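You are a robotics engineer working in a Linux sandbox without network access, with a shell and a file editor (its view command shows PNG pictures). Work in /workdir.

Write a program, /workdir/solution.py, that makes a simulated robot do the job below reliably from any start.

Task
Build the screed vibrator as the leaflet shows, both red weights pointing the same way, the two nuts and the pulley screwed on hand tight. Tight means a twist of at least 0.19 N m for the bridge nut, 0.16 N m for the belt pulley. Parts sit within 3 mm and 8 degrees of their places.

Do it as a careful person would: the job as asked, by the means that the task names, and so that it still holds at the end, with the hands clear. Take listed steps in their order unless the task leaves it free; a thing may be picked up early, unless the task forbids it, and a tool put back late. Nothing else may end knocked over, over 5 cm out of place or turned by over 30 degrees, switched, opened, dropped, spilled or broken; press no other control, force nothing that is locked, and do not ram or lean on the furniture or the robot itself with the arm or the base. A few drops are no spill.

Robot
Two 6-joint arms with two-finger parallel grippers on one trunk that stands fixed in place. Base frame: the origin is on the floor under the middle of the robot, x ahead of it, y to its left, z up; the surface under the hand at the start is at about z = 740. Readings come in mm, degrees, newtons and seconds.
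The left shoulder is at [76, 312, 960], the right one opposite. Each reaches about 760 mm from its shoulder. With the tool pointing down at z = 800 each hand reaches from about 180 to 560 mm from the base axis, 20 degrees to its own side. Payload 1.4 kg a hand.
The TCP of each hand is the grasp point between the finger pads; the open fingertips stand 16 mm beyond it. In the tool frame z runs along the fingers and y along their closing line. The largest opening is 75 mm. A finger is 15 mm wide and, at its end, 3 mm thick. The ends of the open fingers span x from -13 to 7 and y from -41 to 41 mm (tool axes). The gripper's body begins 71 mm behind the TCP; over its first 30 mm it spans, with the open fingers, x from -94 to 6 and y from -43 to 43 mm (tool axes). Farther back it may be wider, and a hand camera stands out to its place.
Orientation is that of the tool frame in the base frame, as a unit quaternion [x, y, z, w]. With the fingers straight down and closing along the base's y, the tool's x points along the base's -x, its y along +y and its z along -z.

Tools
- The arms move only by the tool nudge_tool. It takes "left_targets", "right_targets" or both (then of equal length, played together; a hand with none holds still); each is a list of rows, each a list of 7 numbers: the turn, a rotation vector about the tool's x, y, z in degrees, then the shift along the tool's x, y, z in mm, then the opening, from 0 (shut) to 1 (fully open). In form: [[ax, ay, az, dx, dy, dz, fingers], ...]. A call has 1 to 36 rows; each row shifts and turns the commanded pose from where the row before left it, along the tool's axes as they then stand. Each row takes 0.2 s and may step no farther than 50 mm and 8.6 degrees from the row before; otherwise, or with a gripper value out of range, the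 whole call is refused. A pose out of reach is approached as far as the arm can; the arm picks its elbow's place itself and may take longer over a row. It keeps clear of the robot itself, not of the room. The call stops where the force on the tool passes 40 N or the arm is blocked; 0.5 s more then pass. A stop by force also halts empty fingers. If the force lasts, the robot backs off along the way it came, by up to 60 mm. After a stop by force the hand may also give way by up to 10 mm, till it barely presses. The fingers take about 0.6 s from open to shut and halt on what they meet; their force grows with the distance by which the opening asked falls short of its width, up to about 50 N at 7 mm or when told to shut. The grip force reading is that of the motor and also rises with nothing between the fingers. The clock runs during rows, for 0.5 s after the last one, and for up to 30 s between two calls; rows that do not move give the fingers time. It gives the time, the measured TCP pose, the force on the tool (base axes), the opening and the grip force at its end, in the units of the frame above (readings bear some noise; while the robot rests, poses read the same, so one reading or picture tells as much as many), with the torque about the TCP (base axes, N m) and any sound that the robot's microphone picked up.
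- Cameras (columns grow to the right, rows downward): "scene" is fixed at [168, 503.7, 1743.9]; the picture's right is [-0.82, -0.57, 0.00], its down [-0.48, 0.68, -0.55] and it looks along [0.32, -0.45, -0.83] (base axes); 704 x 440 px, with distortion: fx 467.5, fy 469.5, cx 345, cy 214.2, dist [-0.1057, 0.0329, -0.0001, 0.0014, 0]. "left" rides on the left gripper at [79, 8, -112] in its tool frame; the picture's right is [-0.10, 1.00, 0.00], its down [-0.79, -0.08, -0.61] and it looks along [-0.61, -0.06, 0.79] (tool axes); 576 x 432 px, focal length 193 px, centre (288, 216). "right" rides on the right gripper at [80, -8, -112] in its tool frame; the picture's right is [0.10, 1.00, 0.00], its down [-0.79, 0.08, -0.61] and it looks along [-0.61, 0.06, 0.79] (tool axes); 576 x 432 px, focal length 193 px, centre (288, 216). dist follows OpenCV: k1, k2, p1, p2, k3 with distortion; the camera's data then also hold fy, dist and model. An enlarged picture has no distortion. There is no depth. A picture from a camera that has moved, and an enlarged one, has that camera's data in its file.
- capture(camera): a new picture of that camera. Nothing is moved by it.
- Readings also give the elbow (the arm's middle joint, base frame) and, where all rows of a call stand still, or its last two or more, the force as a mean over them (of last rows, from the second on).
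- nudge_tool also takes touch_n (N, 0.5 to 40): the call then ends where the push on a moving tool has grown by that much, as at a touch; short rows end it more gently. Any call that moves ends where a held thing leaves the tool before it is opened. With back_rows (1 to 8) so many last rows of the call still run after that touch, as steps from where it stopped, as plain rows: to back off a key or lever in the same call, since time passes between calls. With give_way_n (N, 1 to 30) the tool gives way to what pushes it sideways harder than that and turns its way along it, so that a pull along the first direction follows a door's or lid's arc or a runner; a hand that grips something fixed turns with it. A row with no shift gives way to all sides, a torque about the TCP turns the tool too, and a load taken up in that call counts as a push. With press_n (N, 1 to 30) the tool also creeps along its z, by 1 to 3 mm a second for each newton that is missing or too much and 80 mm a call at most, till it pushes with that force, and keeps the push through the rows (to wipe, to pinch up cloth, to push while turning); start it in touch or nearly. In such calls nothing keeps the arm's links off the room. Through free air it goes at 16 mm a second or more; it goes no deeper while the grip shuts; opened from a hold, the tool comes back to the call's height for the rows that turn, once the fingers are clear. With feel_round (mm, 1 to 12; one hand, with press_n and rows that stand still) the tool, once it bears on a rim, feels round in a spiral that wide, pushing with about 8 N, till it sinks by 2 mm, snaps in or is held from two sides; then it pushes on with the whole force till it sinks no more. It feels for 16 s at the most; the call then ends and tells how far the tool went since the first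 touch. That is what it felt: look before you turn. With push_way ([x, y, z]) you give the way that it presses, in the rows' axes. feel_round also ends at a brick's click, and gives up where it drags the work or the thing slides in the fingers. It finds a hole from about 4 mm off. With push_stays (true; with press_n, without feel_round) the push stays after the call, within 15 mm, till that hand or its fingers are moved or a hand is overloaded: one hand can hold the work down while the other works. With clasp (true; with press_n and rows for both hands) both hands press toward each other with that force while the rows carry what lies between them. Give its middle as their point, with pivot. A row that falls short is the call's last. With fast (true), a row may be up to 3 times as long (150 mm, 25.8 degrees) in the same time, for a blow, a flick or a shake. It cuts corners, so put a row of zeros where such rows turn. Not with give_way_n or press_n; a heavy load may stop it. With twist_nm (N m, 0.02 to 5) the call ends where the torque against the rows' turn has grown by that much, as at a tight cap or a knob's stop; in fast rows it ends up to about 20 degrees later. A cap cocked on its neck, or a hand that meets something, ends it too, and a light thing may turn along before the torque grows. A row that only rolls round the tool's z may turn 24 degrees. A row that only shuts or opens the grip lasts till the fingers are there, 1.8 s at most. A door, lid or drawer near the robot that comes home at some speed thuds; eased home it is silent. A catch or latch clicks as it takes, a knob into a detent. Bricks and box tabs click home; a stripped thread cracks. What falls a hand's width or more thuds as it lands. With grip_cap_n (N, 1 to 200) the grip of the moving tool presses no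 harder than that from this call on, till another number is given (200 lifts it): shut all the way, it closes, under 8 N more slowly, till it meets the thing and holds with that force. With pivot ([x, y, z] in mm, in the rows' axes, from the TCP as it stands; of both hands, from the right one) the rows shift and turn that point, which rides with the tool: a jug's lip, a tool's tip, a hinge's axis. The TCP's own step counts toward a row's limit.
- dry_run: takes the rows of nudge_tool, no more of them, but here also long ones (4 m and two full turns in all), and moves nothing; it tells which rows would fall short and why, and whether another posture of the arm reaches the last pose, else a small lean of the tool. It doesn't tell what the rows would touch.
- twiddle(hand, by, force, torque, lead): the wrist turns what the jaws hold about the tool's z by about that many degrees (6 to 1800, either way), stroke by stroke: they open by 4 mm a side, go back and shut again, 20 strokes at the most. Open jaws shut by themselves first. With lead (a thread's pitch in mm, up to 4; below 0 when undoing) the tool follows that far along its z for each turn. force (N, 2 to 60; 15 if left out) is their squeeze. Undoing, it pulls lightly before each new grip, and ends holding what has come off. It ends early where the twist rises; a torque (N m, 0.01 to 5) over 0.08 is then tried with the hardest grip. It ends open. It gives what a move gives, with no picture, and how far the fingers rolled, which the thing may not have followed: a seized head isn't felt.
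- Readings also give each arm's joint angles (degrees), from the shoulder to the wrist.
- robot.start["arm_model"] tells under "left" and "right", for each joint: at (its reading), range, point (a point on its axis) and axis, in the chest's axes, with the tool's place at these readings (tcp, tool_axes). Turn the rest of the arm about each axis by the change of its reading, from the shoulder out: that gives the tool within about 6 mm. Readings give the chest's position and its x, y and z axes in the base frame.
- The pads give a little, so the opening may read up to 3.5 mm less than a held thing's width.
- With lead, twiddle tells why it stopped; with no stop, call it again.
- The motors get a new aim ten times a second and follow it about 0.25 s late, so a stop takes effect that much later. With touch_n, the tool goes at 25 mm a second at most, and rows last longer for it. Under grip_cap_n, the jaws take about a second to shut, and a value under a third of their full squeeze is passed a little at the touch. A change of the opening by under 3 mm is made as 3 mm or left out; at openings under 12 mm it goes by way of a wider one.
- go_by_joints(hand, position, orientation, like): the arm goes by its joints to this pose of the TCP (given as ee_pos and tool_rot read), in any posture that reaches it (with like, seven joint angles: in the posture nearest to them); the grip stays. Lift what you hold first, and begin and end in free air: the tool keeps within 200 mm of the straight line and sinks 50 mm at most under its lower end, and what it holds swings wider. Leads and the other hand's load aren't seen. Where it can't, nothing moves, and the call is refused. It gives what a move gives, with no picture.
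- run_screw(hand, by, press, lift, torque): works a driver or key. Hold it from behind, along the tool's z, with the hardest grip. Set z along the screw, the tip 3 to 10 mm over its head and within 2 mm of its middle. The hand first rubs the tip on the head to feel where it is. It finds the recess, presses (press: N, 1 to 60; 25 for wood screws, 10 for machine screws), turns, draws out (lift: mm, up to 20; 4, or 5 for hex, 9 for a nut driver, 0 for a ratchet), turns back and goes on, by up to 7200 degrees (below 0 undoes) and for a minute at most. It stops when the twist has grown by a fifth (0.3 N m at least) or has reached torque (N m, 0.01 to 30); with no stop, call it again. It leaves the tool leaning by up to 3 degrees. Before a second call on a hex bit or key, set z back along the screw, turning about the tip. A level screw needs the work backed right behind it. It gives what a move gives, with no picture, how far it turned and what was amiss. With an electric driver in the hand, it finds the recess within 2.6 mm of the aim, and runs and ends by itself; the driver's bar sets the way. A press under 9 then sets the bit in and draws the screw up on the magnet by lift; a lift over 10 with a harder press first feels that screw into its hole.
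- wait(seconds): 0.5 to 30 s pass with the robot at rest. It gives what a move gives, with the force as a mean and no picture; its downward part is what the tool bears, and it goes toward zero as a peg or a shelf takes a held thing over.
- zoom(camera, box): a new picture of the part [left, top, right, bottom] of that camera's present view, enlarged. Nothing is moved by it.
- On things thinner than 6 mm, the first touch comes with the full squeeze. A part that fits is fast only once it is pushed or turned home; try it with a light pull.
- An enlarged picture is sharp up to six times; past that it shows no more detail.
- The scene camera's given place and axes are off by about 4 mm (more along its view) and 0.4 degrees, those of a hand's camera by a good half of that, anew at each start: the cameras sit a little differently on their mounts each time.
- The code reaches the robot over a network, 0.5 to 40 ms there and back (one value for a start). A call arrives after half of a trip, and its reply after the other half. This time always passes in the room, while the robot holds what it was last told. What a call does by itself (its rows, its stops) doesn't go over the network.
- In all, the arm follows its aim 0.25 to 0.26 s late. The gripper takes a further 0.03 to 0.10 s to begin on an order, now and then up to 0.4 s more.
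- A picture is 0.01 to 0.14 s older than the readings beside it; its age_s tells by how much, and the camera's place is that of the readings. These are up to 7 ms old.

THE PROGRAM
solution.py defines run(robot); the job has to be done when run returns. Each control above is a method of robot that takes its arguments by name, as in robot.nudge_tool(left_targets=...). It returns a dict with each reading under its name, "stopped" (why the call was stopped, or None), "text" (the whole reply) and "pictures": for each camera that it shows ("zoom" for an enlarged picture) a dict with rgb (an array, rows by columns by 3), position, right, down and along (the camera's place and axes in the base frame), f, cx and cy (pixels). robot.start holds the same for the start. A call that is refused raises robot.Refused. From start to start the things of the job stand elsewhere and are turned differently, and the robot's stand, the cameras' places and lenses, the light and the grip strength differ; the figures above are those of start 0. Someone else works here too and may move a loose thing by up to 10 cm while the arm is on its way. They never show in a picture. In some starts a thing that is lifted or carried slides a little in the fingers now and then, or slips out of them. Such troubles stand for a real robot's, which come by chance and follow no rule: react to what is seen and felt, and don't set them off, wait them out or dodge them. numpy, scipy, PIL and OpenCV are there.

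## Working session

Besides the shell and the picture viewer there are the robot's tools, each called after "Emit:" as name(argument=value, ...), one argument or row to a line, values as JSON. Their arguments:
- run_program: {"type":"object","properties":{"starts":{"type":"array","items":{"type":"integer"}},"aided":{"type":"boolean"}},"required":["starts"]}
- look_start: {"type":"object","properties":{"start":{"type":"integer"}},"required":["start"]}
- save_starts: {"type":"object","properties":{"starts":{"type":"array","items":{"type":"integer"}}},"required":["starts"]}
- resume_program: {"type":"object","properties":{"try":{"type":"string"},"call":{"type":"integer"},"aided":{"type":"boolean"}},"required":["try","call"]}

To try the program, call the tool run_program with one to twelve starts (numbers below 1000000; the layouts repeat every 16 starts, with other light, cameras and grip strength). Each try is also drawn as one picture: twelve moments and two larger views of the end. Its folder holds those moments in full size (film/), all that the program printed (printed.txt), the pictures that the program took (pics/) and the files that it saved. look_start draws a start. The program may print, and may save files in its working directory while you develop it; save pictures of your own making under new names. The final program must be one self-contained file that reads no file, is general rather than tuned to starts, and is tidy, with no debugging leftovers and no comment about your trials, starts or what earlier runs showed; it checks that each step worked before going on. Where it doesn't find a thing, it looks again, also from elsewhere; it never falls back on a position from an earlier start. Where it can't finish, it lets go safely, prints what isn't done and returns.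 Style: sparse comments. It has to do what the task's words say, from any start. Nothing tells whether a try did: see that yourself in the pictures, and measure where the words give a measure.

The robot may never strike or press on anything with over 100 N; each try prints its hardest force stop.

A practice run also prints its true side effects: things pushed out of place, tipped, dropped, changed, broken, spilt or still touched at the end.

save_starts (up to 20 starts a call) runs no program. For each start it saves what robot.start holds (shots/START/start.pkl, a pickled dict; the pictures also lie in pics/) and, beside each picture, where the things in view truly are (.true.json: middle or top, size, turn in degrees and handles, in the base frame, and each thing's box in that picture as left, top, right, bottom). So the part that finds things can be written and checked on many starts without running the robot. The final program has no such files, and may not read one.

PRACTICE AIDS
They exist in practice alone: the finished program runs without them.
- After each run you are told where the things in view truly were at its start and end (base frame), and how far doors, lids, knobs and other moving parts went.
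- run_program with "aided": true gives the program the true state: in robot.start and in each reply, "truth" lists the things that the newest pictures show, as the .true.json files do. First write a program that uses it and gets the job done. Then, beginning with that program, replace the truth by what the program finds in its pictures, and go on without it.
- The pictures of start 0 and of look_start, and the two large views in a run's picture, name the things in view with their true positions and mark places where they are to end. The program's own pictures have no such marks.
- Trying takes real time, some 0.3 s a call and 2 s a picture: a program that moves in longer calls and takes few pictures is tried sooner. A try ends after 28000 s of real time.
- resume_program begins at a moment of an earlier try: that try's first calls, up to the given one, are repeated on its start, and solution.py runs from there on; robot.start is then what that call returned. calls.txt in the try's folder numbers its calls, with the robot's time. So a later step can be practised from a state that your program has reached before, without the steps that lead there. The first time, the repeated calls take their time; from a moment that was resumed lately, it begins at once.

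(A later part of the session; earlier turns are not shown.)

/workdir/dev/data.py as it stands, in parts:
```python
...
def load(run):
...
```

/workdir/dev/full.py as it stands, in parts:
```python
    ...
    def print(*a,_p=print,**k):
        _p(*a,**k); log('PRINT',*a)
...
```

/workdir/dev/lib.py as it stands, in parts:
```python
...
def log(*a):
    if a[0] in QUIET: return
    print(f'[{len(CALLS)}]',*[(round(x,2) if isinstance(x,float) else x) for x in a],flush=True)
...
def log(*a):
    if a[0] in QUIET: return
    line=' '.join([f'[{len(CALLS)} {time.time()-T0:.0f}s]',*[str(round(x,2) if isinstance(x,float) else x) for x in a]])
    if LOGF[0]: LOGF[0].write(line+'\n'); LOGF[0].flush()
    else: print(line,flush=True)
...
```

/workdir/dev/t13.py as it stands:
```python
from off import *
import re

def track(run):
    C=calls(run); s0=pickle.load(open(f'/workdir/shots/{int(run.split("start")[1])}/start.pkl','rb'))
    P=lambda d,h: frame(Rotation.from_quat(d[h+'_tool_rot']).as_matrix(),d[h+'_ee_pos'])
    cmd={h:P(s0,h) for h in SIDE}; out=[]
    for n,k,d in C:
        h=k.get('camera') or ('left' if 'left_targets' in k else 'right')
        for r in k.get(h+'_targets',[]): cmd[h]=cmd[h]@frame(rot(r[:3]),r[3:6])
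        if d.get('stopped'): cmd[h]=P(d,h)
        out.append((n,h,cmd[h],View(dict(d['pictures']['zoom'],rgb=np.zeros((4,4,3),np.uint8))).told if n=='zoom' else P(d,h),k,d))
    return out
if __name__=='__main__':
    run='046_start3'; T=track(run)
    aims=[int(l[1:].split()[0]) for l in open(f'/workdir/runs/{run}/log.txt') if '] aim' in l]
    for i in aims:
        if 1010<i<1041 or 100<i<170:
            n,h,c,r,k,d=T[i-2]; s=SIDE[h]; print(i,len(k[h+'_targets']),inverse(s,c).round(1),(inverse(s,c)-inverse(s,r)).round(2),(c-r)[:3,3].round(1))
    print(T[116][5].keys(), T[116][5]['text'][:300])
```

```bash
cd /workdir; cat dev/dbg.py dev/full.py build.py; ls runs | tail -20; ls dev
```

```text
# ======== development only ========
import pickle, os, time, glob, json
np.set_printoptions(precision=2,suppress=True,linewidth=170)
def draw(view,shape,T,im=None,scale=1.5,others=(),col=None):
    if im is None: im=cv2.resize(view.rgb,None,fx=scale,fy=scale,interpolation=cv2.INTER_CUBIC)
    P,D,_=view.edges(shape,T,others)
    if len(P):
        X=apply(T,P); uv=view.pixels(X); n=(view.pixels(X+.2*D@T[:3,:3].T)-uv)[:,::-1]*(1,-1); n/=np.linalg.norm(n,axis=1)[:,None]+1e-9
        d,w=view.match(uv,n,1.)
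        for p,q in zip((uv+.5)*scale-.5,w): cv2.circle(im,tuple(np.round(p*16).astype(int)),14,col or ((0,255,0) if q>.3 else (255,0,255)),-1,cv2.LINE_AA,4)
    return im
T0=time.time(); CALLS=[]; KEPT=[0]
QUIET=set()
def log(*a):
    if a[0] in QUIET: return
    print(f'[{len(CALLS)}]',*[(round(x,2) if isinstance(x,float) else x) for x in a],flush=True)
def keep(name,view,shape,T,others=()):
    KEPT[0]+=1
    os.makedirs('k',exist_ok=True)
    cv2.imwrite(f'k/{len(CALLS):04d}_{name}.jpg',draw(view,shape,T,others=others)[...,::-1],[1,88])
class Rec:
    def __init__(s,robot):
        s.r=robot; s.start=robot.start; s.Refused=robot.Refused; s.truth=robot.start.get('truth')
    def __getattr__(s,n):
        f=getattr(s.r,n)
        def g(**k):
            t=time.time(); r=f(**k)
            d={a:b for a,b in r.items() if a!='pictures'}; d['pictures']={a:{c:x for c,x in b.items() if c!='rgb'} for a,b in r.get('pictures',{}).items()}
            d['real']=time.time()-t; CALLS.append((n,k,d))
            if r.get('truth'): s.truth=r['truth']
            return r
        return g
def savelog(): pickle.dump(CALLS,open('log.pkl','wb'))
def extra(r): return [l for l in r['text'].split('\n') if not l.startswith(('left_','right_','chest','clock')) and 'joints allow' not in l]
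KINDS={'sealed bearing':BEARING,'vibrator shaft':SHAFT,'eccentric weight':WEIGHT,'brass spacer':SPACER,'bearing bridge':BRIDGE,'bridge nut':NUT,'belt pulley':PULLEY,'shaft block':BLOCK}
def from_truth(t):
    k=KINDS[t['name']]
    return Part(k,frame(rz(t['yaw']+(30 if k is NUT else 0)),(*t['centre'][:2],740))@shift(*np.negative(k.middle)))
def seed(b,truth):
    b.parts=[from_truth(t) for t in truth if t['name'] in KINDS]
    if not any(p.kind is BLOCK for p in b.parts): b.parts.append(Part(BLOCK,b.base.pose@shift(80,200)))
def dump(b,name):
    st=dict(ground=b.ground,base=b.base.pose,level=b.level,clutter=b.clutter,parts=[('lying' if p.kind is LYING_SHAFT else p.kind.name,p.pose,p.state,p.in_hand) for p in b.parts],
      sightings=[(h.name,*r) for h,*r in b.sightings],
      hands=[{**{k:v for k,v in h.__dict__.items() if k not in('robot','held','reply')},'held':b.parts.index(h.held) if h.held else None} for h in b.hands])
    pickle.dump(st,open(f'{name}.pkl','wb')); print(name,len(CALLS),end='; ',flush=True)
def restore(robot,path):
    st=pickle.load(open(path,'rb')); b=Bench.__new__(Bench); b.robot=robot; K={k.name:k for k in KINDS.values()}; K['lying']=LYING_SHAFT
    b.base=Part(BASE,st['base'],'fixture'); b.level=st['level']; b.clutter=st['clutter']
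    b.parts=[Part(K[n],p,s,i) for n,p,s,i in st['parts']]; b.hands=[]
    for d in st['hands']:
        h=Hand.__new__(Hand); h.__dict__.update(d); h.robot=robot; h.held=None if d['held'] is None else b.parts[d['held']]; b.hands.append(h)
    b.ground=st.get('ground'); b.failures=[]
    H={h.name:h for h in b.hands}; b.sightings=[(H[n],*r[:2]) for n,*r in st['sightings']]
    return b
def tr(robot,name,near=(520,50)):
    c=[t for t in robot.truth or [] if t['name']==name]
    if not c: return None
    t=min(c,key=lambda t:norm(np.array(t['centre'])[:2]-near)); return [*t['centre'],t.get('tilt'),t['yaw']]

def keep_mask(name,view,colours,bench,tried):
    im=view.rgb.copy(); w=colours.wood; im[~w]=(im[~w]*.7+np.array((0,30,70))).astype(np.uint8)
    im=cv2.resize(im,None,fx=1.5,fy=1.5)
    for shape,T in bench.screens(view): draw(view,shape,T,im)
    for uv in tried: cv2.drawMarker(im,tuple((uv*1.5).astype(int)),(255,0,0))
    os.makedirs('k',exist_ok=True); cv2.imwrite(f'k/{len(CALLS):04d}_{name}.jpg',im[...,::-1],[1,85])
def keep_map(sv,name='map'):
    im=np.zeros((*sv.seen.shape,3),np.uint8); im[sv.seen]=(90,90,90); im[sv.bare]=(70,130,170); b=sv.bench
    P=sv.grid.reshape(-1,3)+(b.level+5)*UP
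    for boxes,col in ((b.clutter,(0,0,255)),([x for p in [b.base,*b.parts] for x in p.boxes()],(0,255,0))):
        for bx in boxes: im[(Obstacles([bx],0).gaps(P)[0]<0).reshape(sv.seen.shape)]=col
    os.makedirs('k',exist_ok=True); cv2.imwrite(f'k/{name}.png',cv2.resize(im.transpose(1,0,2)[::-1,::-1],None,fx=2,fy=2,interpolation=0))
LOGF=[None]
def log(*a):
    if a[0] in QUIET: return
    line=' '.join([f'[{len(CALLS)} {time.time()-T0:.0f}s]',*[str(round(x,2) if isinstance(x,float) else x) for x in a]])
    if LOGF[0]: LOGF[0].write(line+'\n'); LOGF[0].flush()
    else: print(line,flush=True)
def checkpoint(A):
    n=len(A.done); b=A.bench
    if b.robot is None: return
    pickle.dump([b.parts.index(s.part) if s.part else None for s in A.stages],open(f'c{n}.stages','wb'))
    dump(b,f'c{n}'); savelog(); log('DONE',n,A.done[-1].name if n else 'survey')
def resume(robot,path,n):
    b=restore(robot,f'{path}/c{n}.pkl'); A=Assembly(b)
    for s,i in zip(A.stages,pickle.load(open(f'{path}/c{n}.stages','rb'))): s.part=None if i is None else b.parts[i]
    A.done=A.stages[:n]; return A
def run(robot):
    import traceback
    robot=Rec(robot); QUIET.update(['cal','base','yellow','fingers','   try']); LOGF[0]=open('log.txt','w')
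    global print
    def print(*a,_p=print,**k):
        _p(*a,**k); log('PRINT',*a)
    A=Assembly(Bench(robot))
    try:
        A.bench.get_bearings(); A.survey.everything(); checkpoint(A)
        A.build()
    except Trouble as t: print('GAVE UP',t)
    except Exception: print(traceback.format_exc()[-900:])
    try: A.leave()
    finally: savelog(); print('time',round(time.time()-T0))
#!/usr/bin/env python3
"""build.py [main]  : dev build with dev/<main>.py appended;  build.py final : strip #DBG"""
import sys,glob,re,os
os.chdir('/workdir')
src=''.join(open(f).read() for f in sorted(glob.glob('src/*.py')))
mode=sys.argv[1] if len(sys.argv)>1 else 'lib'
open('dev/lib.py','w').write(src+open('dev/dbg.py').read())
if mode=='final':
    src=''.join(l for l in src.splitlines(True) if '#DBG' not in l).rstrip()+'\n'
    open('solution.py','w').write(src)
elif mode!='lib':
    open('solution.py','w').write(src+open('dev/dbg.py').read()+open(f'dev/{mode}.py').read())
044_start1
044_start10
044_start11
044_start2
044_start3
044_start4
044_start5
044_start7
045_start0
045_start12
045_start13
045_start14
045_start15
045_start4
045_start6
045_start8
045_start9
046_start0
046_start3
046_start8
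c.py
cal0.py
calls.py
cam0.py
data.py
dbg.py
e1.py
e2.py
e3.py
e4.py
ed.py
err1.py
explib.py
fing0.py
fing1.py
fitbase.py
fitparts.py
full.py
kin.py
kin0.py
lib.py
m1.py
m2.py
m3.py
m4.py
m5.py
m6.py
off.py
stiff.py
t1.py
t10.py
t11.py
t12.py
t13.py
t14.py
t15.py
t16.py
t17.py
t2.py
t3.py
t4.py
t5.py
t6.py
t7.py
t8.py
t9.py
vis.py
x.py
```

```bash
cd /workdir; grep -n "DONE\|PRINT\|shaft\|gauge\|press\|sink" runs/046_start0/log.txt | grep -v "blob\|plan" | cut -c1-200 | head -90; cat dev/ed.py; cat dev/t15.py
```

```text
15:[76 97s] PRINT c0 76
16:[76 97s] DONE 0 survey
34:[112 127s] sink lower bearing 0 4.41 [-0.25 -0.32  5.17] [ 0.05  0.32 -0.02]
36:[117 132s] gauge lower bearing 0.8 1.0 [ 1.06 -1.04  3.85] [0.42 0.32 0.  ]
46:[130 141s] press 5.6 [ 0.66 -0.08 35.67] [ 1.1 -0.5  5. ]
47:[131 142s] press 12.6 [-1.47  1.33 30.37] [-1.3 -0.3 10.3]
48:[132 144s] press 19.6 [-2.37  2.3  27.07] [-1.2 -0.6 17.5]
49:[133 145s] press 28.0 [-5.41  4.37 22.36] [ 0.6 -0.3 26.6]
50:[134 147s] press 28.0 [-6.7   4.71 19.16] [-1.5  1.  26.3]
52:[139 153s] gauge lower bearing 0.79 1.0 [-0.88 -0.18  0.43] [0.09 0.8  0.  ]
53:[139 153s] PRINT c1 139
54:[139 153s] DONE 1 lower bearing
56:[141 156s] sight shaft 13 0.79 1.0 [ 0.87 -0.67 -1.44]
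57:[144 157s] sight shaft 6 0.83 1.0 [ 0.16 -1.33 -0.57]
59:[154 163s] held shaft 0.78 0.88 [-0.69  1.35  0.21] [ 0.3   0.06 -0.49] 18.6
61:[157 168s] held shaft 0.79 0.88 [-0.03  0.05 -0.04] [ 0.1   0.05 -0.03] 18.6
72:[168 177s] held shaft 0.81 0.88 [-0.08  0.   -0.05] [ 0.05  0.08 -0.34] 18.6
74:[173 183s] sink shaft 0 -0.99 [-0.33 -0.74 -0.59] [-0.54 -0.18 -0.15]
76:[178 188s] shaft 0.91 0.82 [-0.37  0.08 -0.35] [0.02 0.02 0.55] top [-0.33  0.05] yaw 30.4
77:[179 189s] gauge shaft 0.84 1.0 [ 0.07 -0.42 -0.81] [-0.06 -0.09  0.96]
78:[179 189s] PRINT c2 179
79:[179 189s] DONE 2 shaft
88:[197 202s] shaft 0.77 0.36 [ 0.44 -0.55  0.01] [-0.04 -0.09 -1.03] top [ 0.29 -0.48] yaw 30.34
101:[216 221s] sink lower weight 0 50.45 [ 0.53  1.15 50.83] [ 1.14  0.48 -0.21]
103:[218 223s] sink lower weight 4 50.83 [ 0.23  1.12 50.66] [1.01 0.21 3.56]
105:[220 227s] sink lower weight -8 50.66 [-1.39 -4.41 36.78] [-0.21  0.65 -4.14]
107:[228 239s] sink lower weight 13 -0.84 [-0.63 -0.97 -0.37] [ 0.31 -0.01  8.72]
109:[233 244s] shaft 0.68 0.74 [ 0.93  0.46 -0.15] [-0.23 -1.05 -0.  ] top [-0.81  0.84] yaw 30.34
110:[234 245s] gauge lower weight 0.99 0.63 [ 0.02  0.02 -0.07] [-0.3  -0.43 -0.15]
111:[234 245s] PRINT c3 234
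112:[234 245s] DONE 3 lower weight
120:[257 259s] shaft 0.63 0.77 [ 0.92  0.16 -0.07] [-0.36 -1.38 -0.  ] top [-1.36  0.76] yaw 30.34
133:[279 280s] sink spacer 0 -1.21 [ 0.06 -0.72 -0.15] [-0.91 -0.84 -0.27]
135:[284 284s] shaft 0.67 0.67 [ 0.99  0.17 -0.09] [-0.26 -1.17 -0.  ] top [-0.96  0.6 ] yaw 30.34
136:[285 285s] gauge spacer 0.9 0.76 [-0.14 -0.43 -0.66] [-0.23  0.19 -0.  ]
137:[285 285s] PRINT c4 285
138:[285 285s] DONE 4 spacer
153:[334 326s] shaft 0.0 0.0 [ 0.63 -0.31  0.04] [-3. -6.  0.] top [-9.3   4.65] yaw 30.5
162:[349 341s] sink upper weight 0 18.54 [ 1.48  1.2  19.94] [ 0.93 -0.49 -0.11]
164:[351 343s] sink upper weight 4 19.94 [ 1.11  1.55 19.72] [ 0.93 -0.12  3.66]
166:[353 347s] sink upper weight -8 19.72 [-1.15 -2.93  1.59] [ 0.    1.14 -4.01]
168:[358 357s] sink upper weight 13 -0.61 [ 0.14 -1.23 -0.09] [0.44 0.51 8.21]
170:[363 362s] shaft 0.75 0.47 [1.23 0.33 0.03] [-0.17 -3.04 -0.  ] top [-3.81  0.61] yaw 30.34
171:[364 363s] gauge upper weight 0.97 0.81 [ 0.04 -0.41  0.33] [ 0.03 -0.16 -0.04]
172:[364 363s] PRINT c5 364
173:[364 363s] DONE 5 upper weight
188:[411 399s] shaft 0.66 0.52 [ 0.86 -1.53  0.01] [-1.29 -2.84  0.  ] top [-3.85  0.6 ] yaw 30.38
201:[428 419s] sink upper bearing 0 14.76 [ 1.2   2.72 16.41] [ 1.2  -1.33  0.26]
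203:[433 425s] shaft 0.49 0.28 [ 1.45 -0.01  0.08] [-0.09 -4.51 -0.  ] top [-6.03  0.14] yaw 30.38
204:[434 426s] gauge upper bearing 0.77 0.99 [ 0.38 -0.17 16.64] [ 2.59 -3.91 -0.07]
210:[443 434s] press 5.6 [  0.15  -0.45 114.66] [-1.5  0.7  4.4]
211:[444 437s] press 12.6 [ -0.38   0.1  112.07] [ 1.5 -1.  13. ]
212:[445 439s] press 19.6 [-3.37  2.14 96.35] [ 4.  -1.4 15.8]
213:[446 442s] press 28.0 [-6.47  3.13 90.35] [ 0.8 -0.4 27.1]
214:[447 445s] press 28.0 [-6.58  3.36 88.05] [ 0.4 -1.  27.3]
216:[452 453s] shaft 0.65 0.19 [ 0.97 -1.62  0.03] [-1.05 -4.21  0.01] top [-5.99  0.11] yaw 30.43
217:[453 453s] gauge upper bearing 0.82 0.83 [-1.09 -0.06  0.14] [ 0.07  0.77 -0.  ]
218:[453 453s] PRINT c6 453
219:[453 453s] DONE 6 upper bearing
232:[476 479s] PRINT bridge: the arm was stopped
254:[519 537s] sink bridge 0 7.82 [-0.43  0.39  9.72] [0.   0.81 0.01]
256:[521 539s] sink bridge 0.6 9.72 [-0.52  0.53  9.63] [-0.02  0.72  0.27]
258:[523 542s] sink bridge -1.2 9.63 [-0.11 -0.2   9.76] [-0.17  0.65 -0.32]
260:[525 544s] sink bridge 1.2 9.76 [-0.25 -0.36  9.73] [-0.    0.66  0.36]
281:[553 583s] sink bridge 0 7.64 [-0.02  0.86  9.81] [0.14 0.77 0.01]
283:[555 586s] sink bridge 0.6 9.81 [-0.09  0.48  9.97] [0.21 0.74 0.19]
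285:[557 588s] sink bridge -1.2 9.97 [-0.06  0.25 10.  ] [ 0.52  0.97 -0.33]
287:[559 591s] sink bridge 1.2 10.0 [-0.14  0.21  9.86] [0.43 0.71 0.42]
304:[583 625s] sink bridge 0 7.99 [ 0.13  0.16 10.14] [-0.11  1.05 -0.11]
306:[585 628s] sink bridge 0.6 10.14 [ 0.33 -0.38  9.74] [-0.25  0.95  0.12]
308:[587 631s] sink bridge -1.2 9.74 [ 0.26 -0.42  9.6 ] [-0.44  1.18 -0.33]
310:[589 633s] sink bridge 1.2 9.6 [ 0.04 -0.32  9.46] [-0.33  0.98  0.4 ]
311:[591 639s] PRINT bridge: the bridge does not go on
339:[641 697s] sink bridge 0 8.17 [0.27 0.1  9.94] [-0.07  0.35  0.17]
341:[643 699s] sink bridge 0.6 9.94 [ 0.37  0.08 10.05] [-0.    0.16  0.31]
343:[645 702s] sink bridge -1.2 10.05 [0.12 0.3  9.85] [ 0.36  0.11 -0.01]
345:[647 704s] sink bridge 1.2 9.85 [0.06 0.17 9.78] [ 0.31 -0.12  0.45]
364:[673 738s] sink bridge 0 9.31 [ 0.31 -0.22 11.48] [0.24 0.31 0.07]
366:[675 740s] sink bridge 0.6 11.48 [ 0.56 -0.27 11.49] [0.28 0.31 0.34]
368:[677 742s] sink bridge -1.2 11.49 [ 0.5  -0.01 11.63] [ 0.89  0.44 -0.11]
370:[679 745s] sink bridge 1.2 11.63 [ 0.4  -0.32 11.1 ] [0.93 0.25 0.41]
387:[702 774s] sink bridge 0 8.59 [-0.02  0.2   9.85] [ 0.64  0.7  -0.02]
389:[704 776s] sink bridge 0.6 9.85 [-0.2   0.33 10.1 ] [0.73 0.77 0.06]
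391:[706 778s] sink bridge -1.2 10.1 [ 0.07 -0.17  9.72] [ 0.54  0.72 -0.49]
393:[708 780s] sink bridge 1.2 9.72 [-0.12 -0.26 10.05] [0.5  0.52 0.16]
394:[710 786s] PRINT bridge: the bridge does not go on
414:[754 834s] sink bridge 0 7.32 [-0.22  0.09  9.55] [-0.37  0.98  0.02]
416:[756 837s] sink bridge 0.6 9.55 [-0.32 -0.04  9.61] [-0.51  1.04  0.08]
418:[758 839s] sink bridge -1.2 9.61 [-0.07 -0.13  9.33] [-0.17  1.16 -0.43]
420:[760 841s] sink bridge 1.2 9.33 [-0.04 -0.04  9.49] [0.06 1.03 0.27]
def sub(f,a,b,n=1):
    f='/workdir/'+f; s=open(f).read(); assert a in s,(f,a); open(f,'w').write(s.replace(a,b,n))
def span(f,a,b,new):
    """replace from the start of a up to (not including) b; b=None -> to the end"""
    f='/workdir/'+f; s=open(f).read(); i=s.index(a); j=len(s) if b is None else s.index(b,i+1); open(f,'w').write(s[:i]+new+s[j:])
from t13 import *
run,a,b_=sys.argv[1],int(sys.argv[2]),int(sys.argv[3])
T=track(run); b=restore(None,f'/workdir/runs/{run}/c0.pkl'); M={h.name:h.mount for h in b.hands}
for i in range(a,b_+1):
    n,h,c,r,k,d=T[i-1]; s=SIDE[h]
    if n=='zoom': r=r@inv(M[h])
    print(i,n[:5],len(k.get(h+'_targets',[])),d.get('clock'),r[:3,3].round(1),inverse(s,r).round(1),(inverse(s,c)-inverse(s,r)).round(2),d['pictures']['zoom'].get('age_s') if n=='zoom' else d[h+'_ft_force'],d['stopped'] or '')
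```

```bash
cd /workdir; cat runs/046_start3/printed.txt | tail -20; grep -n "DONE" runs/046_start3/log.txt; ls runs/046_start3 runs/046_start3/film | head -60
```

```text
c0 73; c1 135; c2 173; c3 221; c4 269; c5 338; c6 403; bridge: the bridge slipped out
c7 464; first nut: the nut is not where it was
c8 799; second nut: the fingers missed the second nut
second nut: the second nut is not seen at its place
c9 1076; pulley: the arm was stopped
pulley: the arm was stopped on its way
pulley: the arm was stopped on its way
pulley: the arm was stopped on its way
pulley: the arm was stopped on its way
c10 1317; time 1749
15:[73 92s] DONE 0 survey
50:[135 147s] DONE 1 lower bearing
72:[173 177s] DONE 2 shaft
99:[221 223s] DONE 3 lower weight
125:[269 270s] DONE 4 spacer
158:[338 340s] DONE 5 upper weight
199:[403 421s] DONE 6 upper bearing
237:[464 479s] DONE 7 bridge
434:[799 842s] DONE 8 first nut
609:[1076 1165s] DONE 9 second nut
776:[1317 1746s] DONE 10 pulley
runs/046_start3:
c0.pkl
c0.stages
c1.pkl
c1.stages
c10.pkl
c10.stages
c2.pkl
c2.stages
c3.pkl
c3.stages
c4.pkl
c4.stages
c5.pkl
c5.stages
c6.pkl
c6.stages
c7.pkl
c7.stages
c8.pkl
c8.stages
c9.pkl
c9.stages
calls.txt
film
film.png
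k
log.pkl
log.txt
pics
printed.txt
solution.py

runs/046_start3/film:
00_0s.png
01_51s.png
02_106s.png
03_153s.png
04_239s.png
05_367s.png
06_573s.png
07_747s.png
08_922s.png
09_1082s.png
10_1336s.png
11_1630s.png
```

```bash
cd /workdir; for s in 3 8; do grep -n "DONE\|PRINT\|\] shaft\|gauge" runs/046_start$s/log.txt | sed -n '1,200p' | awk '/DONE 4/{f=1} f{print} /DONE 7/{exit}' | cut -c1-150 | head -22; done; python3 - <<'E'
import pickle
C=pickle.load(open('/workdir/runs/046_start3/log.pkl','rb'))
n=0
for i,(nm,k,d) in enumerate(C):
    if 'out of reach' in d['text']:
        print(i+1,[l[:260] for l in d['text'].split('\n') if 'out of reach' in l]); n+=1
        if n>3: break
E
```

```text
125:[269 270s] DONE 4 spacer
140:[310 304s] shaft 0.28 0.05 [1.45 0.69 0.02] [-3.06 -5.02  0.01] top [-6.86  5.76] yaw 84.27
155:[337 339s] shaft 0.87 0.47 [-0.59 -1.12  0.05] [-1.43 -0.13  0.  ] top [-0.81  1.25] yaw 84.13
156:[338 340s] gauge upper weight 0.95 0.82 [-0.74 -0.86 -0.19] [ 0.47 -0.29 -0.  ]
157:[338 340s] PRINT c5 338
158:[338 340s] DONE 5 upper weight
166:[358 357s] shaft 0.83 0.49 [-0.33 -0.52 -0.12] [-1.31  0.11 -0.  ] top [-0.15  1.65] yaw 84.13
181:[380 384s] shaft 0.68 0.33 [ 0.06  0.4  -0.02] [ 0.06 -0.04 -0.  ] top [-0.01  0.3 ] yaw 84.13
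182:[381 385s] gauge upper bearing 0.73 0.98 [ 0.48 -0.45 17.88] [ 0.79 -0.44 -0.  ]
196:[402 421s] shaft 0.46 0.28 [-0.99  0.99  0.03] [0.04 0.14 0.  ] top [-0.76  0.92] yaw 84.13
197:[403 421s] gauge upper bearing 0.84 0.82 [ 0.48  0.48 -1.18] [ 0.19 -0.17  0.  ]
198:[403 421s] PRINT c6 403
199:[403 421s] DONE 6 upper bearing
206:[416 430s] PRINT bridge: the bridge slipped out
235:[464 479s] gauge bridge 0.96 0.84 [ 1.01 -0.13  1.39] [-0.58 -0.26 -0.1 ]
236:[464 479s] PRINT c7 464
237:[464 479s] DONE 7 bridge
180:[357 401s] DONE 4 spacer
196:[407 444s] shaft 0.78 0.04 [-1.66 -0.51  0.  ] [-0.12  1.4   0.  ] top [ 0.66 -0.31] yaw -29.73
209:[431 474s] shaft 0.85 0.46 [ 1.28  0.83 -0.06] [ 1.22 -1.49 -0.  ] top [-1.19 -1.19] yaw -29.75
210:[432 475s] gauge upper weight 0.71 0.83 [-0.13 -0.41  0.95] [ 1.55  0.53 -0.86]
211:[432 475s] PRINT c5 432
212:[432 475s] DONE 5 upper weight
216:[435 477s] PRINT upper bearing: there is no room to take the bearing
222:[449 488s] PRINT upper bearing: the bearing is not where it was
231:[477 506s] shaft 0.86 0.53 [ 1.15 -0.51 -0.07] [ 0.32 -1.43  0.  ] top [-1.23 -1.04] yaw -29.75
246:[499 535s] shaft 0.84 0.31 [ 1.64 -0.06 -0.08] [-0.03 -1.2   0.  ] top [-0.34 -0.01] yaw -29.75
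247:[500 535s] gauge upper bearing 0.78 0.98 [ 0.5  -0.43 16.72] [-0.   -0.95 -0.  ]
266:[524 571s] shaft 0.43 0.28 [-1.52  0.63  0.08] [ 1.35 -0.61 -0.01] top [-2.52 -1.6 ] yaw -29.76
267:[525 572s] gauge upper bearing 0.8 0.81 [ 0.76 -0.5  -0.85] [-0.35 -1.01  0.  ]
268:[525 572s] PRINT c6 525
269:[525 572s] DONE 6 upper bearing
334:[624 714s] PRINT bridge: the bridge does not go on
391:[715 851s] PRINT bridge: the bridge does not go on
466:[830 1027s] PRINT bridge: the bridge does not go on
529:[933 1198s] PRINT bridge: the bridge does not go on
600:[1047 1358s] PRINT bridge: the bridge does not go on
659:[1141 1514s] PRINT bridge: the bridge does not go on
742:[1263 1711s] PRINT bridge: the bridge does not go on
1224 ['right hand out of reach, approached as far as the arm can: row 4 (row 4: joint 4 at its end (1 is at the shoulder); short by 8.0 mm and 3.0 degrees)']
1225 ['right hand out of reach, approached as far as the arm can: row 1 (row 1: joint 4 at its end (1 is at the shoulder); short by 10.0 mm and 3.0 degrees)']
1226 ['right hand out of reach, approached as far as the arm can: row 1 (row 1: joint 4 at its end (1 is at the shoulder); short by 25.0 mm and 7.0 degrees)']
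1228 ['right hand out of reach, approached as far as the arm can: row 2 (row 2: joint 4 at its end (1 is at the shoulder); short by 16.0 mm and 4.0 degrees)']
```

```bash
cd /workdir; sed -n '250,330p' runs/046_start3/log.txt | cut -c1-140
```

```text
[495 514s] plan nut [291.59   0.43] right fit 10.12 gap 7.0 tilt 22.0 to [ 512.16 -178.93] 60
[498 520s] sight nut 13 1.0 1.0 [-4.02 -0.33  3.78]
[501 521s] sight nut 6 1.0 1.0 [-0.72  0.32 -0.08]
[503 522s] grip error [-0.13 -0.42 -0.89] [-0.2   0.03 -0.22]
[506 525s] held nut 0.89 0.78 [-0.52  0.61  1.15] [0.06 0.62 0.06] 22.9
[508 529s] orient 0.8 0.41 [-1.65  0.04 -0.1 ] [0.47 0.27 0.28]
[509 530s] held nut 0.99 0.78 [-0.3   0.49 -0.35] [0.35 0.07 0.13] 22.9
[511 532s] orient 0.78 0.43 [ 0.49 -1.65  0.26] [-0.33 -0.23 -0.12]
[511 532s] aim [-0.7  -2.01  0.93] [-0.23 -0.28 -0.28]
[513 534s] orient 0.76 0.42 [ 0.44 -0.45  0.42] [ 0.27  0.06 -0.06]
[513 534s] aim [ 0.92 -1.03  2.66] [ 0.14 -0.48 -0.23]
[515 536s] orient 0.79 0.42 [-0.13  0.41 -0.69] [ 0.04  0.07 -0.  ]
[515 536s] aim [ 0.69 -0.22 -0.35] [0.19 0.29 0.06]
[516 537s] held nut 0.9 0.78 [-0.1   0.11 -0.08] [0.02 0.09 0.03] 22.9
[520 541s] orient 0.8 0.42 [-0.8  -0.01 -0.86] [-0.31  0.12  0.06]
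[520 541s] sink first nut 0 11.4 [ 0.11  0.32 11.66] [ 0.51 -0.64 -0.43]
[521 544s] stroke first nut 60 59.41 False torque 0.11 [3.4 0.3 2.4] 22.9
[524 547s] orient 0.79 0.43 [0.82 0.17 1.08] [ 0.27 -0.1  -0.06]
[525 547s] gauge first nut 1.0 1.0 [ 0.92 -0.18 12.28] [ 0.05 -0.27  1.48]
[527 549s] orient 0.79 0.42 [-0.5  -0.38 -0.45] [-0.14  0.1   0.01]
[527 549s] aim [-0.69  0.58 -1.26] [0.06 0.29 0.01]
[528 549s] gauge first nut 0.88 1.0 [ 0.91 -0.08 12.27] [ 0.17 -0.34 -0.44]
[530 552s] stroke first nut 61.63 60.93 False torque 0.07 [ 0.5 -0.9 -0.2] 22.9
[534 555s] orient 0.8 0.42 [-0.07  0.97 -0.08] [-0.03 -0.05  0.01]
[534 555s] aim [1.04 1.06 1.23] [ 0.21 -0.35  0.22]
[536 557s] orient 0.8 0.42 [ 0.07 -0.62  0.  ] [ 0.04 -0.01 -0.03]
[536 557s] aim [-0.62 -1.01  0.41] [-0.21 -0.12 -0.07]
[537 557s] gauge first nut 0.97 1.0 [ 0.05  0.   11.72] [-0.08 -0.01  0.57]
[539 560s] stroke first nut 60.35 59.64 False torque 0.1 [2.6 0.9 2. ] 23.1
[543 563s] orient 0.8 0.42 [0.07 0.06 0.35] [0.15 0.04 0.04]
[543 563s] aim [ 1.26 -0.68  0.14] [0.04 0.07 0.17]
[545 564s] orient 0.81 0.43 [-0.29 -0.2  -0.23] [ 0.06  0.06 -0.02]
[545 564s] aim [-0.89 -0.7  -0.4 ] [ 0.07  0.04 -0.29]
[546 564s] gauge first nut 0.97 1.0 [ 0.5  -0.45 11.07] [ 0.06  0.04 -0.29]
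[548 568s] stroke first nut 61.49 60.8 False torque 0.07 [3.7 1.2 1.8] 22.9
[552 571s] orient 0.79 0.44 [0.32 0.3  0.56] [-0.06 -0.09 -0.01]
[552 571s] aim [0.42 0.93 2.5 ] [ 0.02 -0.26  0.23]
[553 571s] gauge first nut 0.95 1.0 [-0.43  0.18 10.95] [-0.03  0.26  0.76]
[555 575s] stroke first nut 59.88 59.42 False torque 0.08 [3.1 1.  2.3] 23.1
[559 578s] orient 0.79 0.43 [-0.1  -0.04 -0.68] [-0.09  0.03  0.07]
[559 578s] aim [-0.89  0.31 -4.  ] [0.04 0.47 0.18]
[561 579s] orient 0.78 0.42 [-0.29  0.14  0.08] [ 0.17  0.1  -0.05]
[561 579s] aim [ 0.73 -0.42  1.22] [ 0.12 -0.21 -0.26]
[562 580s] gauge first nut 0.95 1.0 [-0.08  0.5  10.52] [-0.08  0.1  -0.7 ]
[564 584s] stroke first nut 61.71 60.77 False torque 0.09 [3.2 1.1 1.6] 23.1
[568 587s] orient 0.76 0.44 [ 0.37 -0.38  0.4 ] [-0.08 -0.12 -0.03]
[568 587s] aim [ 0.25 -0.77  0.69] [-0.24 -0.   -0.01]
[569 587s] gauge first nut 0.97 1.0 [-0.44 -0.01  9.92] [0.01 0.1  2.2 ]
[571 591s] stroke first nut 59.99 59.24 False torque 0.1 [-5.4 -1.2  0.5] 22.9
[575 594s] orient 0.79 0.47 [ 0.03  0.07 -0.27] [-0.06  0.    0.02]
[575 594s] aim [-0.77  0.22 -2.04] [-0.31 -0.11 -0.15]
[576 595s] gauge first nut 0.95 1.0 [-0.47 -0.4   9.37] [-0.12  0.08 -2.15]
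[578 599s] stroke first nut 63.09 62.52 False torque 0.06 [4.3 0.6 1.5] 22.9
[582 602s] orient 0.75 0.43 [-0.4   0.81  0.22] [-0.08 -0.07  0.05]
[582 602s] aim [0.59 0.86 4.31] [ 0.2  -0.12 -0.11]
[584 603s] orient 0.8 0.43 [ 0.33 -0.71 -0.57] [ 0.    0.05 -0.1 ]
[584 603s] aim [-1.03  0.09 -2.62] [0.12 0.11 0.15]
[585 604s] gauge first nut 0.98 1.0 [0.46 0.43 9.93] [ 0.1  -0.04  1.51]
[587 608s] stroke first nut 58.12 57.61 False torque 0.13 [9.9 1.5 2.6] 23.1
[591 611s] orient 0.78 0.41 [-0.72  1.18  0.54] [0.17 0.05 0.18]
[591 611s] aim [-0.74 -0.04  0.91] [0.3  0.48 0.21]
[592 611s] gauge first nut 0.96 1.0 [-0.34  0.53  9.47] [ 0.15  0.15 -1.25]
[594 615s] stroke first nut 61.97 61.01 False torque 0.07 [ 1.5 -0.2  1.1] 23.1
[598 618s] orient 0.79 0.43 [ 1.02 -1.2  -0.04] [ 0.02 -0.08 -0.15]
[598 618s] aim [ 1.63 -0.33 -0.83] [-0.01 -0.45 -0.43]
[600 619s] orient 0.79 0.44 [-0.59  0.08 -0.12] [-0.01  0.05  0.04]
[600 619s] aim [-0.58 -1.14  1.35] [ 0.08 -0.07  0.18]
[601 620s] gauge first nut 0.96 1.0 [-0.02  0.19  8.85] [-0.02  0.14  1.09]
[603 624s] stroke first nut 59.74 58.87 False torque 0.16 [9.  1.6 1.4] 23.1
[607 628s] orient 0.8 0.43 [ 0.21 -0.   -0.07] [-0.01 -0.01 -0.03]
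[607 628s] aim [ 0.94  0.95 -1.89] [-0.19  0.23 -0.07]
[609 629s] orient 0.81 0.42 [-0.1   0.64  0.22] [-0.06  0.01  0.09]
[609 629s] aim [-0.35  0.28  0.42] [-0.25  0.24  0.02]
[610 629s] gauge first nut 0.94 1.0 [-0.39 -0.02  8.3 ] [-0.01  0.18  0.3 ]
[612 633s] stroke first nut 62.11 61.57 False torque 0.04 [2.1 0.7 1.1] 22.9
[616 637s] orient 0.82 0.43 [-0.23 -0.61 -0.28] [ 0.02  0.02 -0.06]
[616 637s] aim [ 0.23 -1.26 -0.78] [-0.08 -0.3   0.07]
[617 637s] gauge first nut 0.96 1.0 [-0.48  0.44  7.73] [ 0.11  0.16 -1.85]
[619 641s] stroke first nut 60.78 60.18 False torque 0.12 [-6.5 -1.6 -0.3] 23.1
[623 644s] orient 0.77 0.44 [ 0.19 -0.4  -0.43] [-0.11 -0.   -0.06]
[623 644s] aim [-0.15  0.45  0.34] [-0.29 -0.15 -0.17]
```

```bash
cd /workdir; sed -n '609,780p' runs/046_start3/log.txt | grep -v "orient\|aim\|held\|sight" | cut -c1-150; sed -n '405,434p' runs/046_start3/log.txt | grep "stroke\|gauge"| cut -c1-150
```

```text
[1076 1165s] DONE 9 second nut
[1076 1165s] plan pulley [ 363.32 -135.16] right fit 22.66 gap 7.0 tilt 22.0 to [ 513.16 -106.94] 120
[1085 1170s] grip error [-0.23 -0.59 -0.56] [ 0.18 -0.03  0.08]
[1103 1196s] sink pulley 0 4.17 [0.29 0.16 5.46] [-0.11 -0.27 -0.11]
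[1104 1204s] stroke pulley 120 118.49 False torque 0.09 [0.4 1.2 1.1] 55.4
[1108 1209s] gauge pulley 0.79 1.0 [-0.09  0.14  5.18] [-0.02  0.13  0.  ]
[1111 1211s] gauge pulley 0.8 1.0 [ 0.21 -0.24  4.99] [-0.08  0.01 -0.  ]
[1112 1211s] weights 264 0.79 7550
[1114 1224s] stroke pulley 120 118.78 False torque 0.09 [-1.9 -0.9  0.3] 55.4
[1121 1230s] gauge pulley 0.78 1.0 [ 0.   -0.17  4.64] [-0.07 -0.06  0.  ]
[1122 1231s] weights 264 0.85 7672
[1124 1244s] stroke pulley 120 118.92 False torque 0.05 [-2.8 -1.1  0. ] 55.2
[1129 1249s] gauge pulley 0.78 1.0 [ 0.02 -0.09  4.14] [ 0.08 -0.06  0.  ]
[1130 1250s] weights 264 0.82 7469
[1132 1261s] stroke pulley 120 118.7 False torque 0.09 [-2.2 -0.9  0.3] 55.2
[1139 1267s] gauge pulley 0.79 1.0 [-0.1   0.31  3.86] [-0.03  0.14  0.  ]
[1140 1267s] weights 261 0.83 7381
[1142 1279s] stroke pulley 120 118.39 False torque 0.06 [0.2 0.7 1.5] 55.2
[1149 1286s] gauge pulley 0.77 1.0 [-0.14 -0.27  3.24] [-0.08 -0.1   0.  ]
[1150 1286s] weights 261 0.84 7455
[1152 1298s] stroke pulley 120 118.62 False torque 0.06 [-1.4  0.2  0.9] 55.4
[1157 1303s] gauge pulley 0.77 1.0 [-0.03 -0.26  2.91] [ 0.05  0.09 -0.  ]
[1158 1304s] weights 261 0.82 7314
[1160 1318s] stroke pulley 120 118.64 False torque 0.03 [-3.6 -2.8  0.3] 55.4
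[1165 1323s] gauge pulley 0.77 1.0 [-0.14  0.12  2.16] [-0.03  0.04  0.  ]
[1166 1323s] weights 261 0.84 7366
[1168 1337s] stroke pulley 120 118.76 False torque 0.1 [-9.8 -4.8  1. ] 55.2
[1177 1346s] gauge pulley 0.78 1.0 [-0.   -0.13  1.47] [ 0.02 -0.1  -0.  ]
[1178 1346s] weights 261 0.83 7374
[1180 1360s] stroke pulley 120 118.86 False torque 0.06 [-2.5 -1.1  0.4] 55.2
[1185 1365s] gauge pulley 0.78 1.0 [0.41 0.17 1.34] [0.04 0.   0.  ]
[1186 1366s] weights 258 0.86 7018
[1188 1376s] stroke pulley 120 118.63 False torque 0.2 [-10.2  -4.6  -0.1] 55.2
[1193 1382s] gauge pulley 0.77 1.0 [-0.23  0.33  0.62] [ 0.05  0.2  -0.  ]
[1194 1382s] weights 261 0.83 7327
[1196 1395s] stroke pulley 120 118.53 False torque 0.09 [0.8 0.  0.7] 55.2
[1201 1400s] gauge pulley 0.78 1.0 [-0.11 -0.19  0.39] [-0.08 -0.01 -0.  ]
[1202 1401s] weights 258 0.84 7075
[1204 1413s] stroke pulley 120 118.49 False torque 0.13 [-3.8 -2.   0.8] 55.2
[1209 1419s] gauge pulley 0.77 1.0 [ 0.17 -0.03 -0.21] [ 0.06 -0.03  0.  ]
[1210 1419s] weights 258 0.84 7185
[1212 1440s] stroke pulley 120 118.23 False torque 0.18 [-9.2 -3.7  0.3] 55.2
[1221 1450s] gauge pulley 0.77 1.0 [-0.04  0.2  -1.69] [-0.33 -0.27 -0.  ]
[1222 1450s] weights 138 0.72 14990
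[1224 1458s] stopped right out of reach
[1225 1460s] stopped right out of reach
[1226 1464s] stopped right out of reach
[1227 1468s] stroke pulley 55 2.55 True torque 0.1 [9.8 3.3 9.5] 55.2
[1228 1471s] stopped right out of reach
[1231 1486s] stopped right out of reach
[1232 1489s] stopped right out of reach
[1232 1489s] PRINT pulley: the arm was stopped
[1235 1508s] stopped right out of reach
[1236 1513s] stopped right out of reach
[1236 1513s] PRINT pulley: the arm was stopped on its way
[1239 1530s] stopped right out of reach
[1240 1534s] stopped right out of reach
[1240 1534s] PRINT pulley: the arm was stopped on its way
[1243 1548s] stopped right out of reach
[1244 1552s] stopped right out of reach
[1244 1552s] PRINT pulley: the arm was stopped on its way
[1247 1566s] stopped right out of reach
[1248 1571s] stopped right out of reach
[1248 1571s] PRINT pulley: the arm was stopped on its way
[1251 1580s] stopped right out of reach
[1254 1585s] stopped right out of reach
[1256 1587s] gauge pulley 0.74 0.71 [-0.48 -0.78 -0.62] [-0.13  0.06  0.  ]
[1265 1600s] gauge pulley 0.76 1.0 [ 0.1  -0.29 -0.18] [-0.05  0.03 -0.  ]
[1266 1600s] weights 126 0.9 5160
[1268 1618s] stroke pulley 120 119.32 False torque 0.12 [-0.8 -1.   0.4] 55.2
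[1277 1631s] gauge pulley 0.78 1.0 [-0.12 -0.44 -0.31] [-0.08 -0.02 -0.  ]
[1278 1631s] weights 12 0.76 3861
[1281 1645s] stopped right stopped in row 6 (right hand): the arm was blocked; the commanded pose is now the measured one
[1282 1659s] stroke pulley 55 50.99 False torque 0.36 [  6.2 -19.3  21.3] 55.2
[1293 1682s] gauge pulley 0.78 1.0 [ 0.16 -0.46 -0.26] [-0.09 -0.05  0.  ]
[1294 1682s] weights 336 0.93 15981
[1297 1694s] stopped right stopped in row 6 (right hand): the arm was blocked; the commanded pose is now the measured one
[1298 1708s] stroke pulley 55 50.82 False torque 0.37 [  6.8 -18.1  20.9] 55.2
[1307 1728s] gauge pulley 0.78 1.0 [ 0.33 -0.17  0.  ] [ 0.05  0.01 -0.  ]
[1308 1728s] weights 294 0.89 20620
[1310 1736s] stroke pulley 24 22.55 False torque 0.09 [ 3.9 -0.4  2.7] 55.4
[1315 1745s] gauge pulley 0.78 1.0 [ 0.57  0.09 -0.22] [ 0.03 -0.06  0.  ]
[1316 1745s] weights 270 0.88 19443
[1317 1746s] PRINT c10 1317
[1317 1746s] DONE 10 pulley
[1318 1749s] PRINT time 1749
[749 771s] gauge first nut 0.94 1.0 [-0.5   0.4   1.77] [ 0.23  0.15 -0.03]
[751 778s] stroke first nut 60.14 59.45 False torque 0.05 [1.9 0.6 0.4] 22.9
[758 782s] gauge first nut 0.84 1.0 [ 0.9  -0.04  2.62] [-0.02 -0.46  0.22]
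[760 786s] stroke first nut 61.0 60.25 False torque 0.08 [-5.1 -1.3 -0.5] 23.1
[765 790s] gauge first nut 0.94 1.0 [ 0.13 -0.    1.07] [-0.03  0.01 -0.32]
[767 795s] stroke first nut 60.64 60.12 False torque 0.07 [5.  1.6 1.4] 22.9
[772 799s] gauge first nut 0.93 1.0 [ 0.42 -0.46  0.99] [-0.04 -0.04 -0.35]
[774 806s] stroke first nut 60.29 59.43 False torque 0.08 [-8.2 -1.8 -0.1] 23.1
[779 809s] gauge first nut 0.9 1.0 [0.43 0.17 0.59] [-0.03 -0.01 -0.22]
[781 817s] stroke first nut 61.03 60.55 False torque 0.06 [2.1 0.9 1.2] 23.1
[786 821s] gauge first nut 0.92 1.0 [0.01 0.42 0.39] [ 0.1   0.08 -0.76]
[788 828s] stroke first nut 59.76 59.34 False torque 0.01 [1.2 0.9 2.7] 23.1
[793 832s] gauge first nut 0.93 1.0 [-0.44  0.44 -0.02] [0.11 0.13 0.67]
[796 837s] stroke first nut 60.08 6.33 True torque 0.38 [3.9 0.  1.2] 23.1
```

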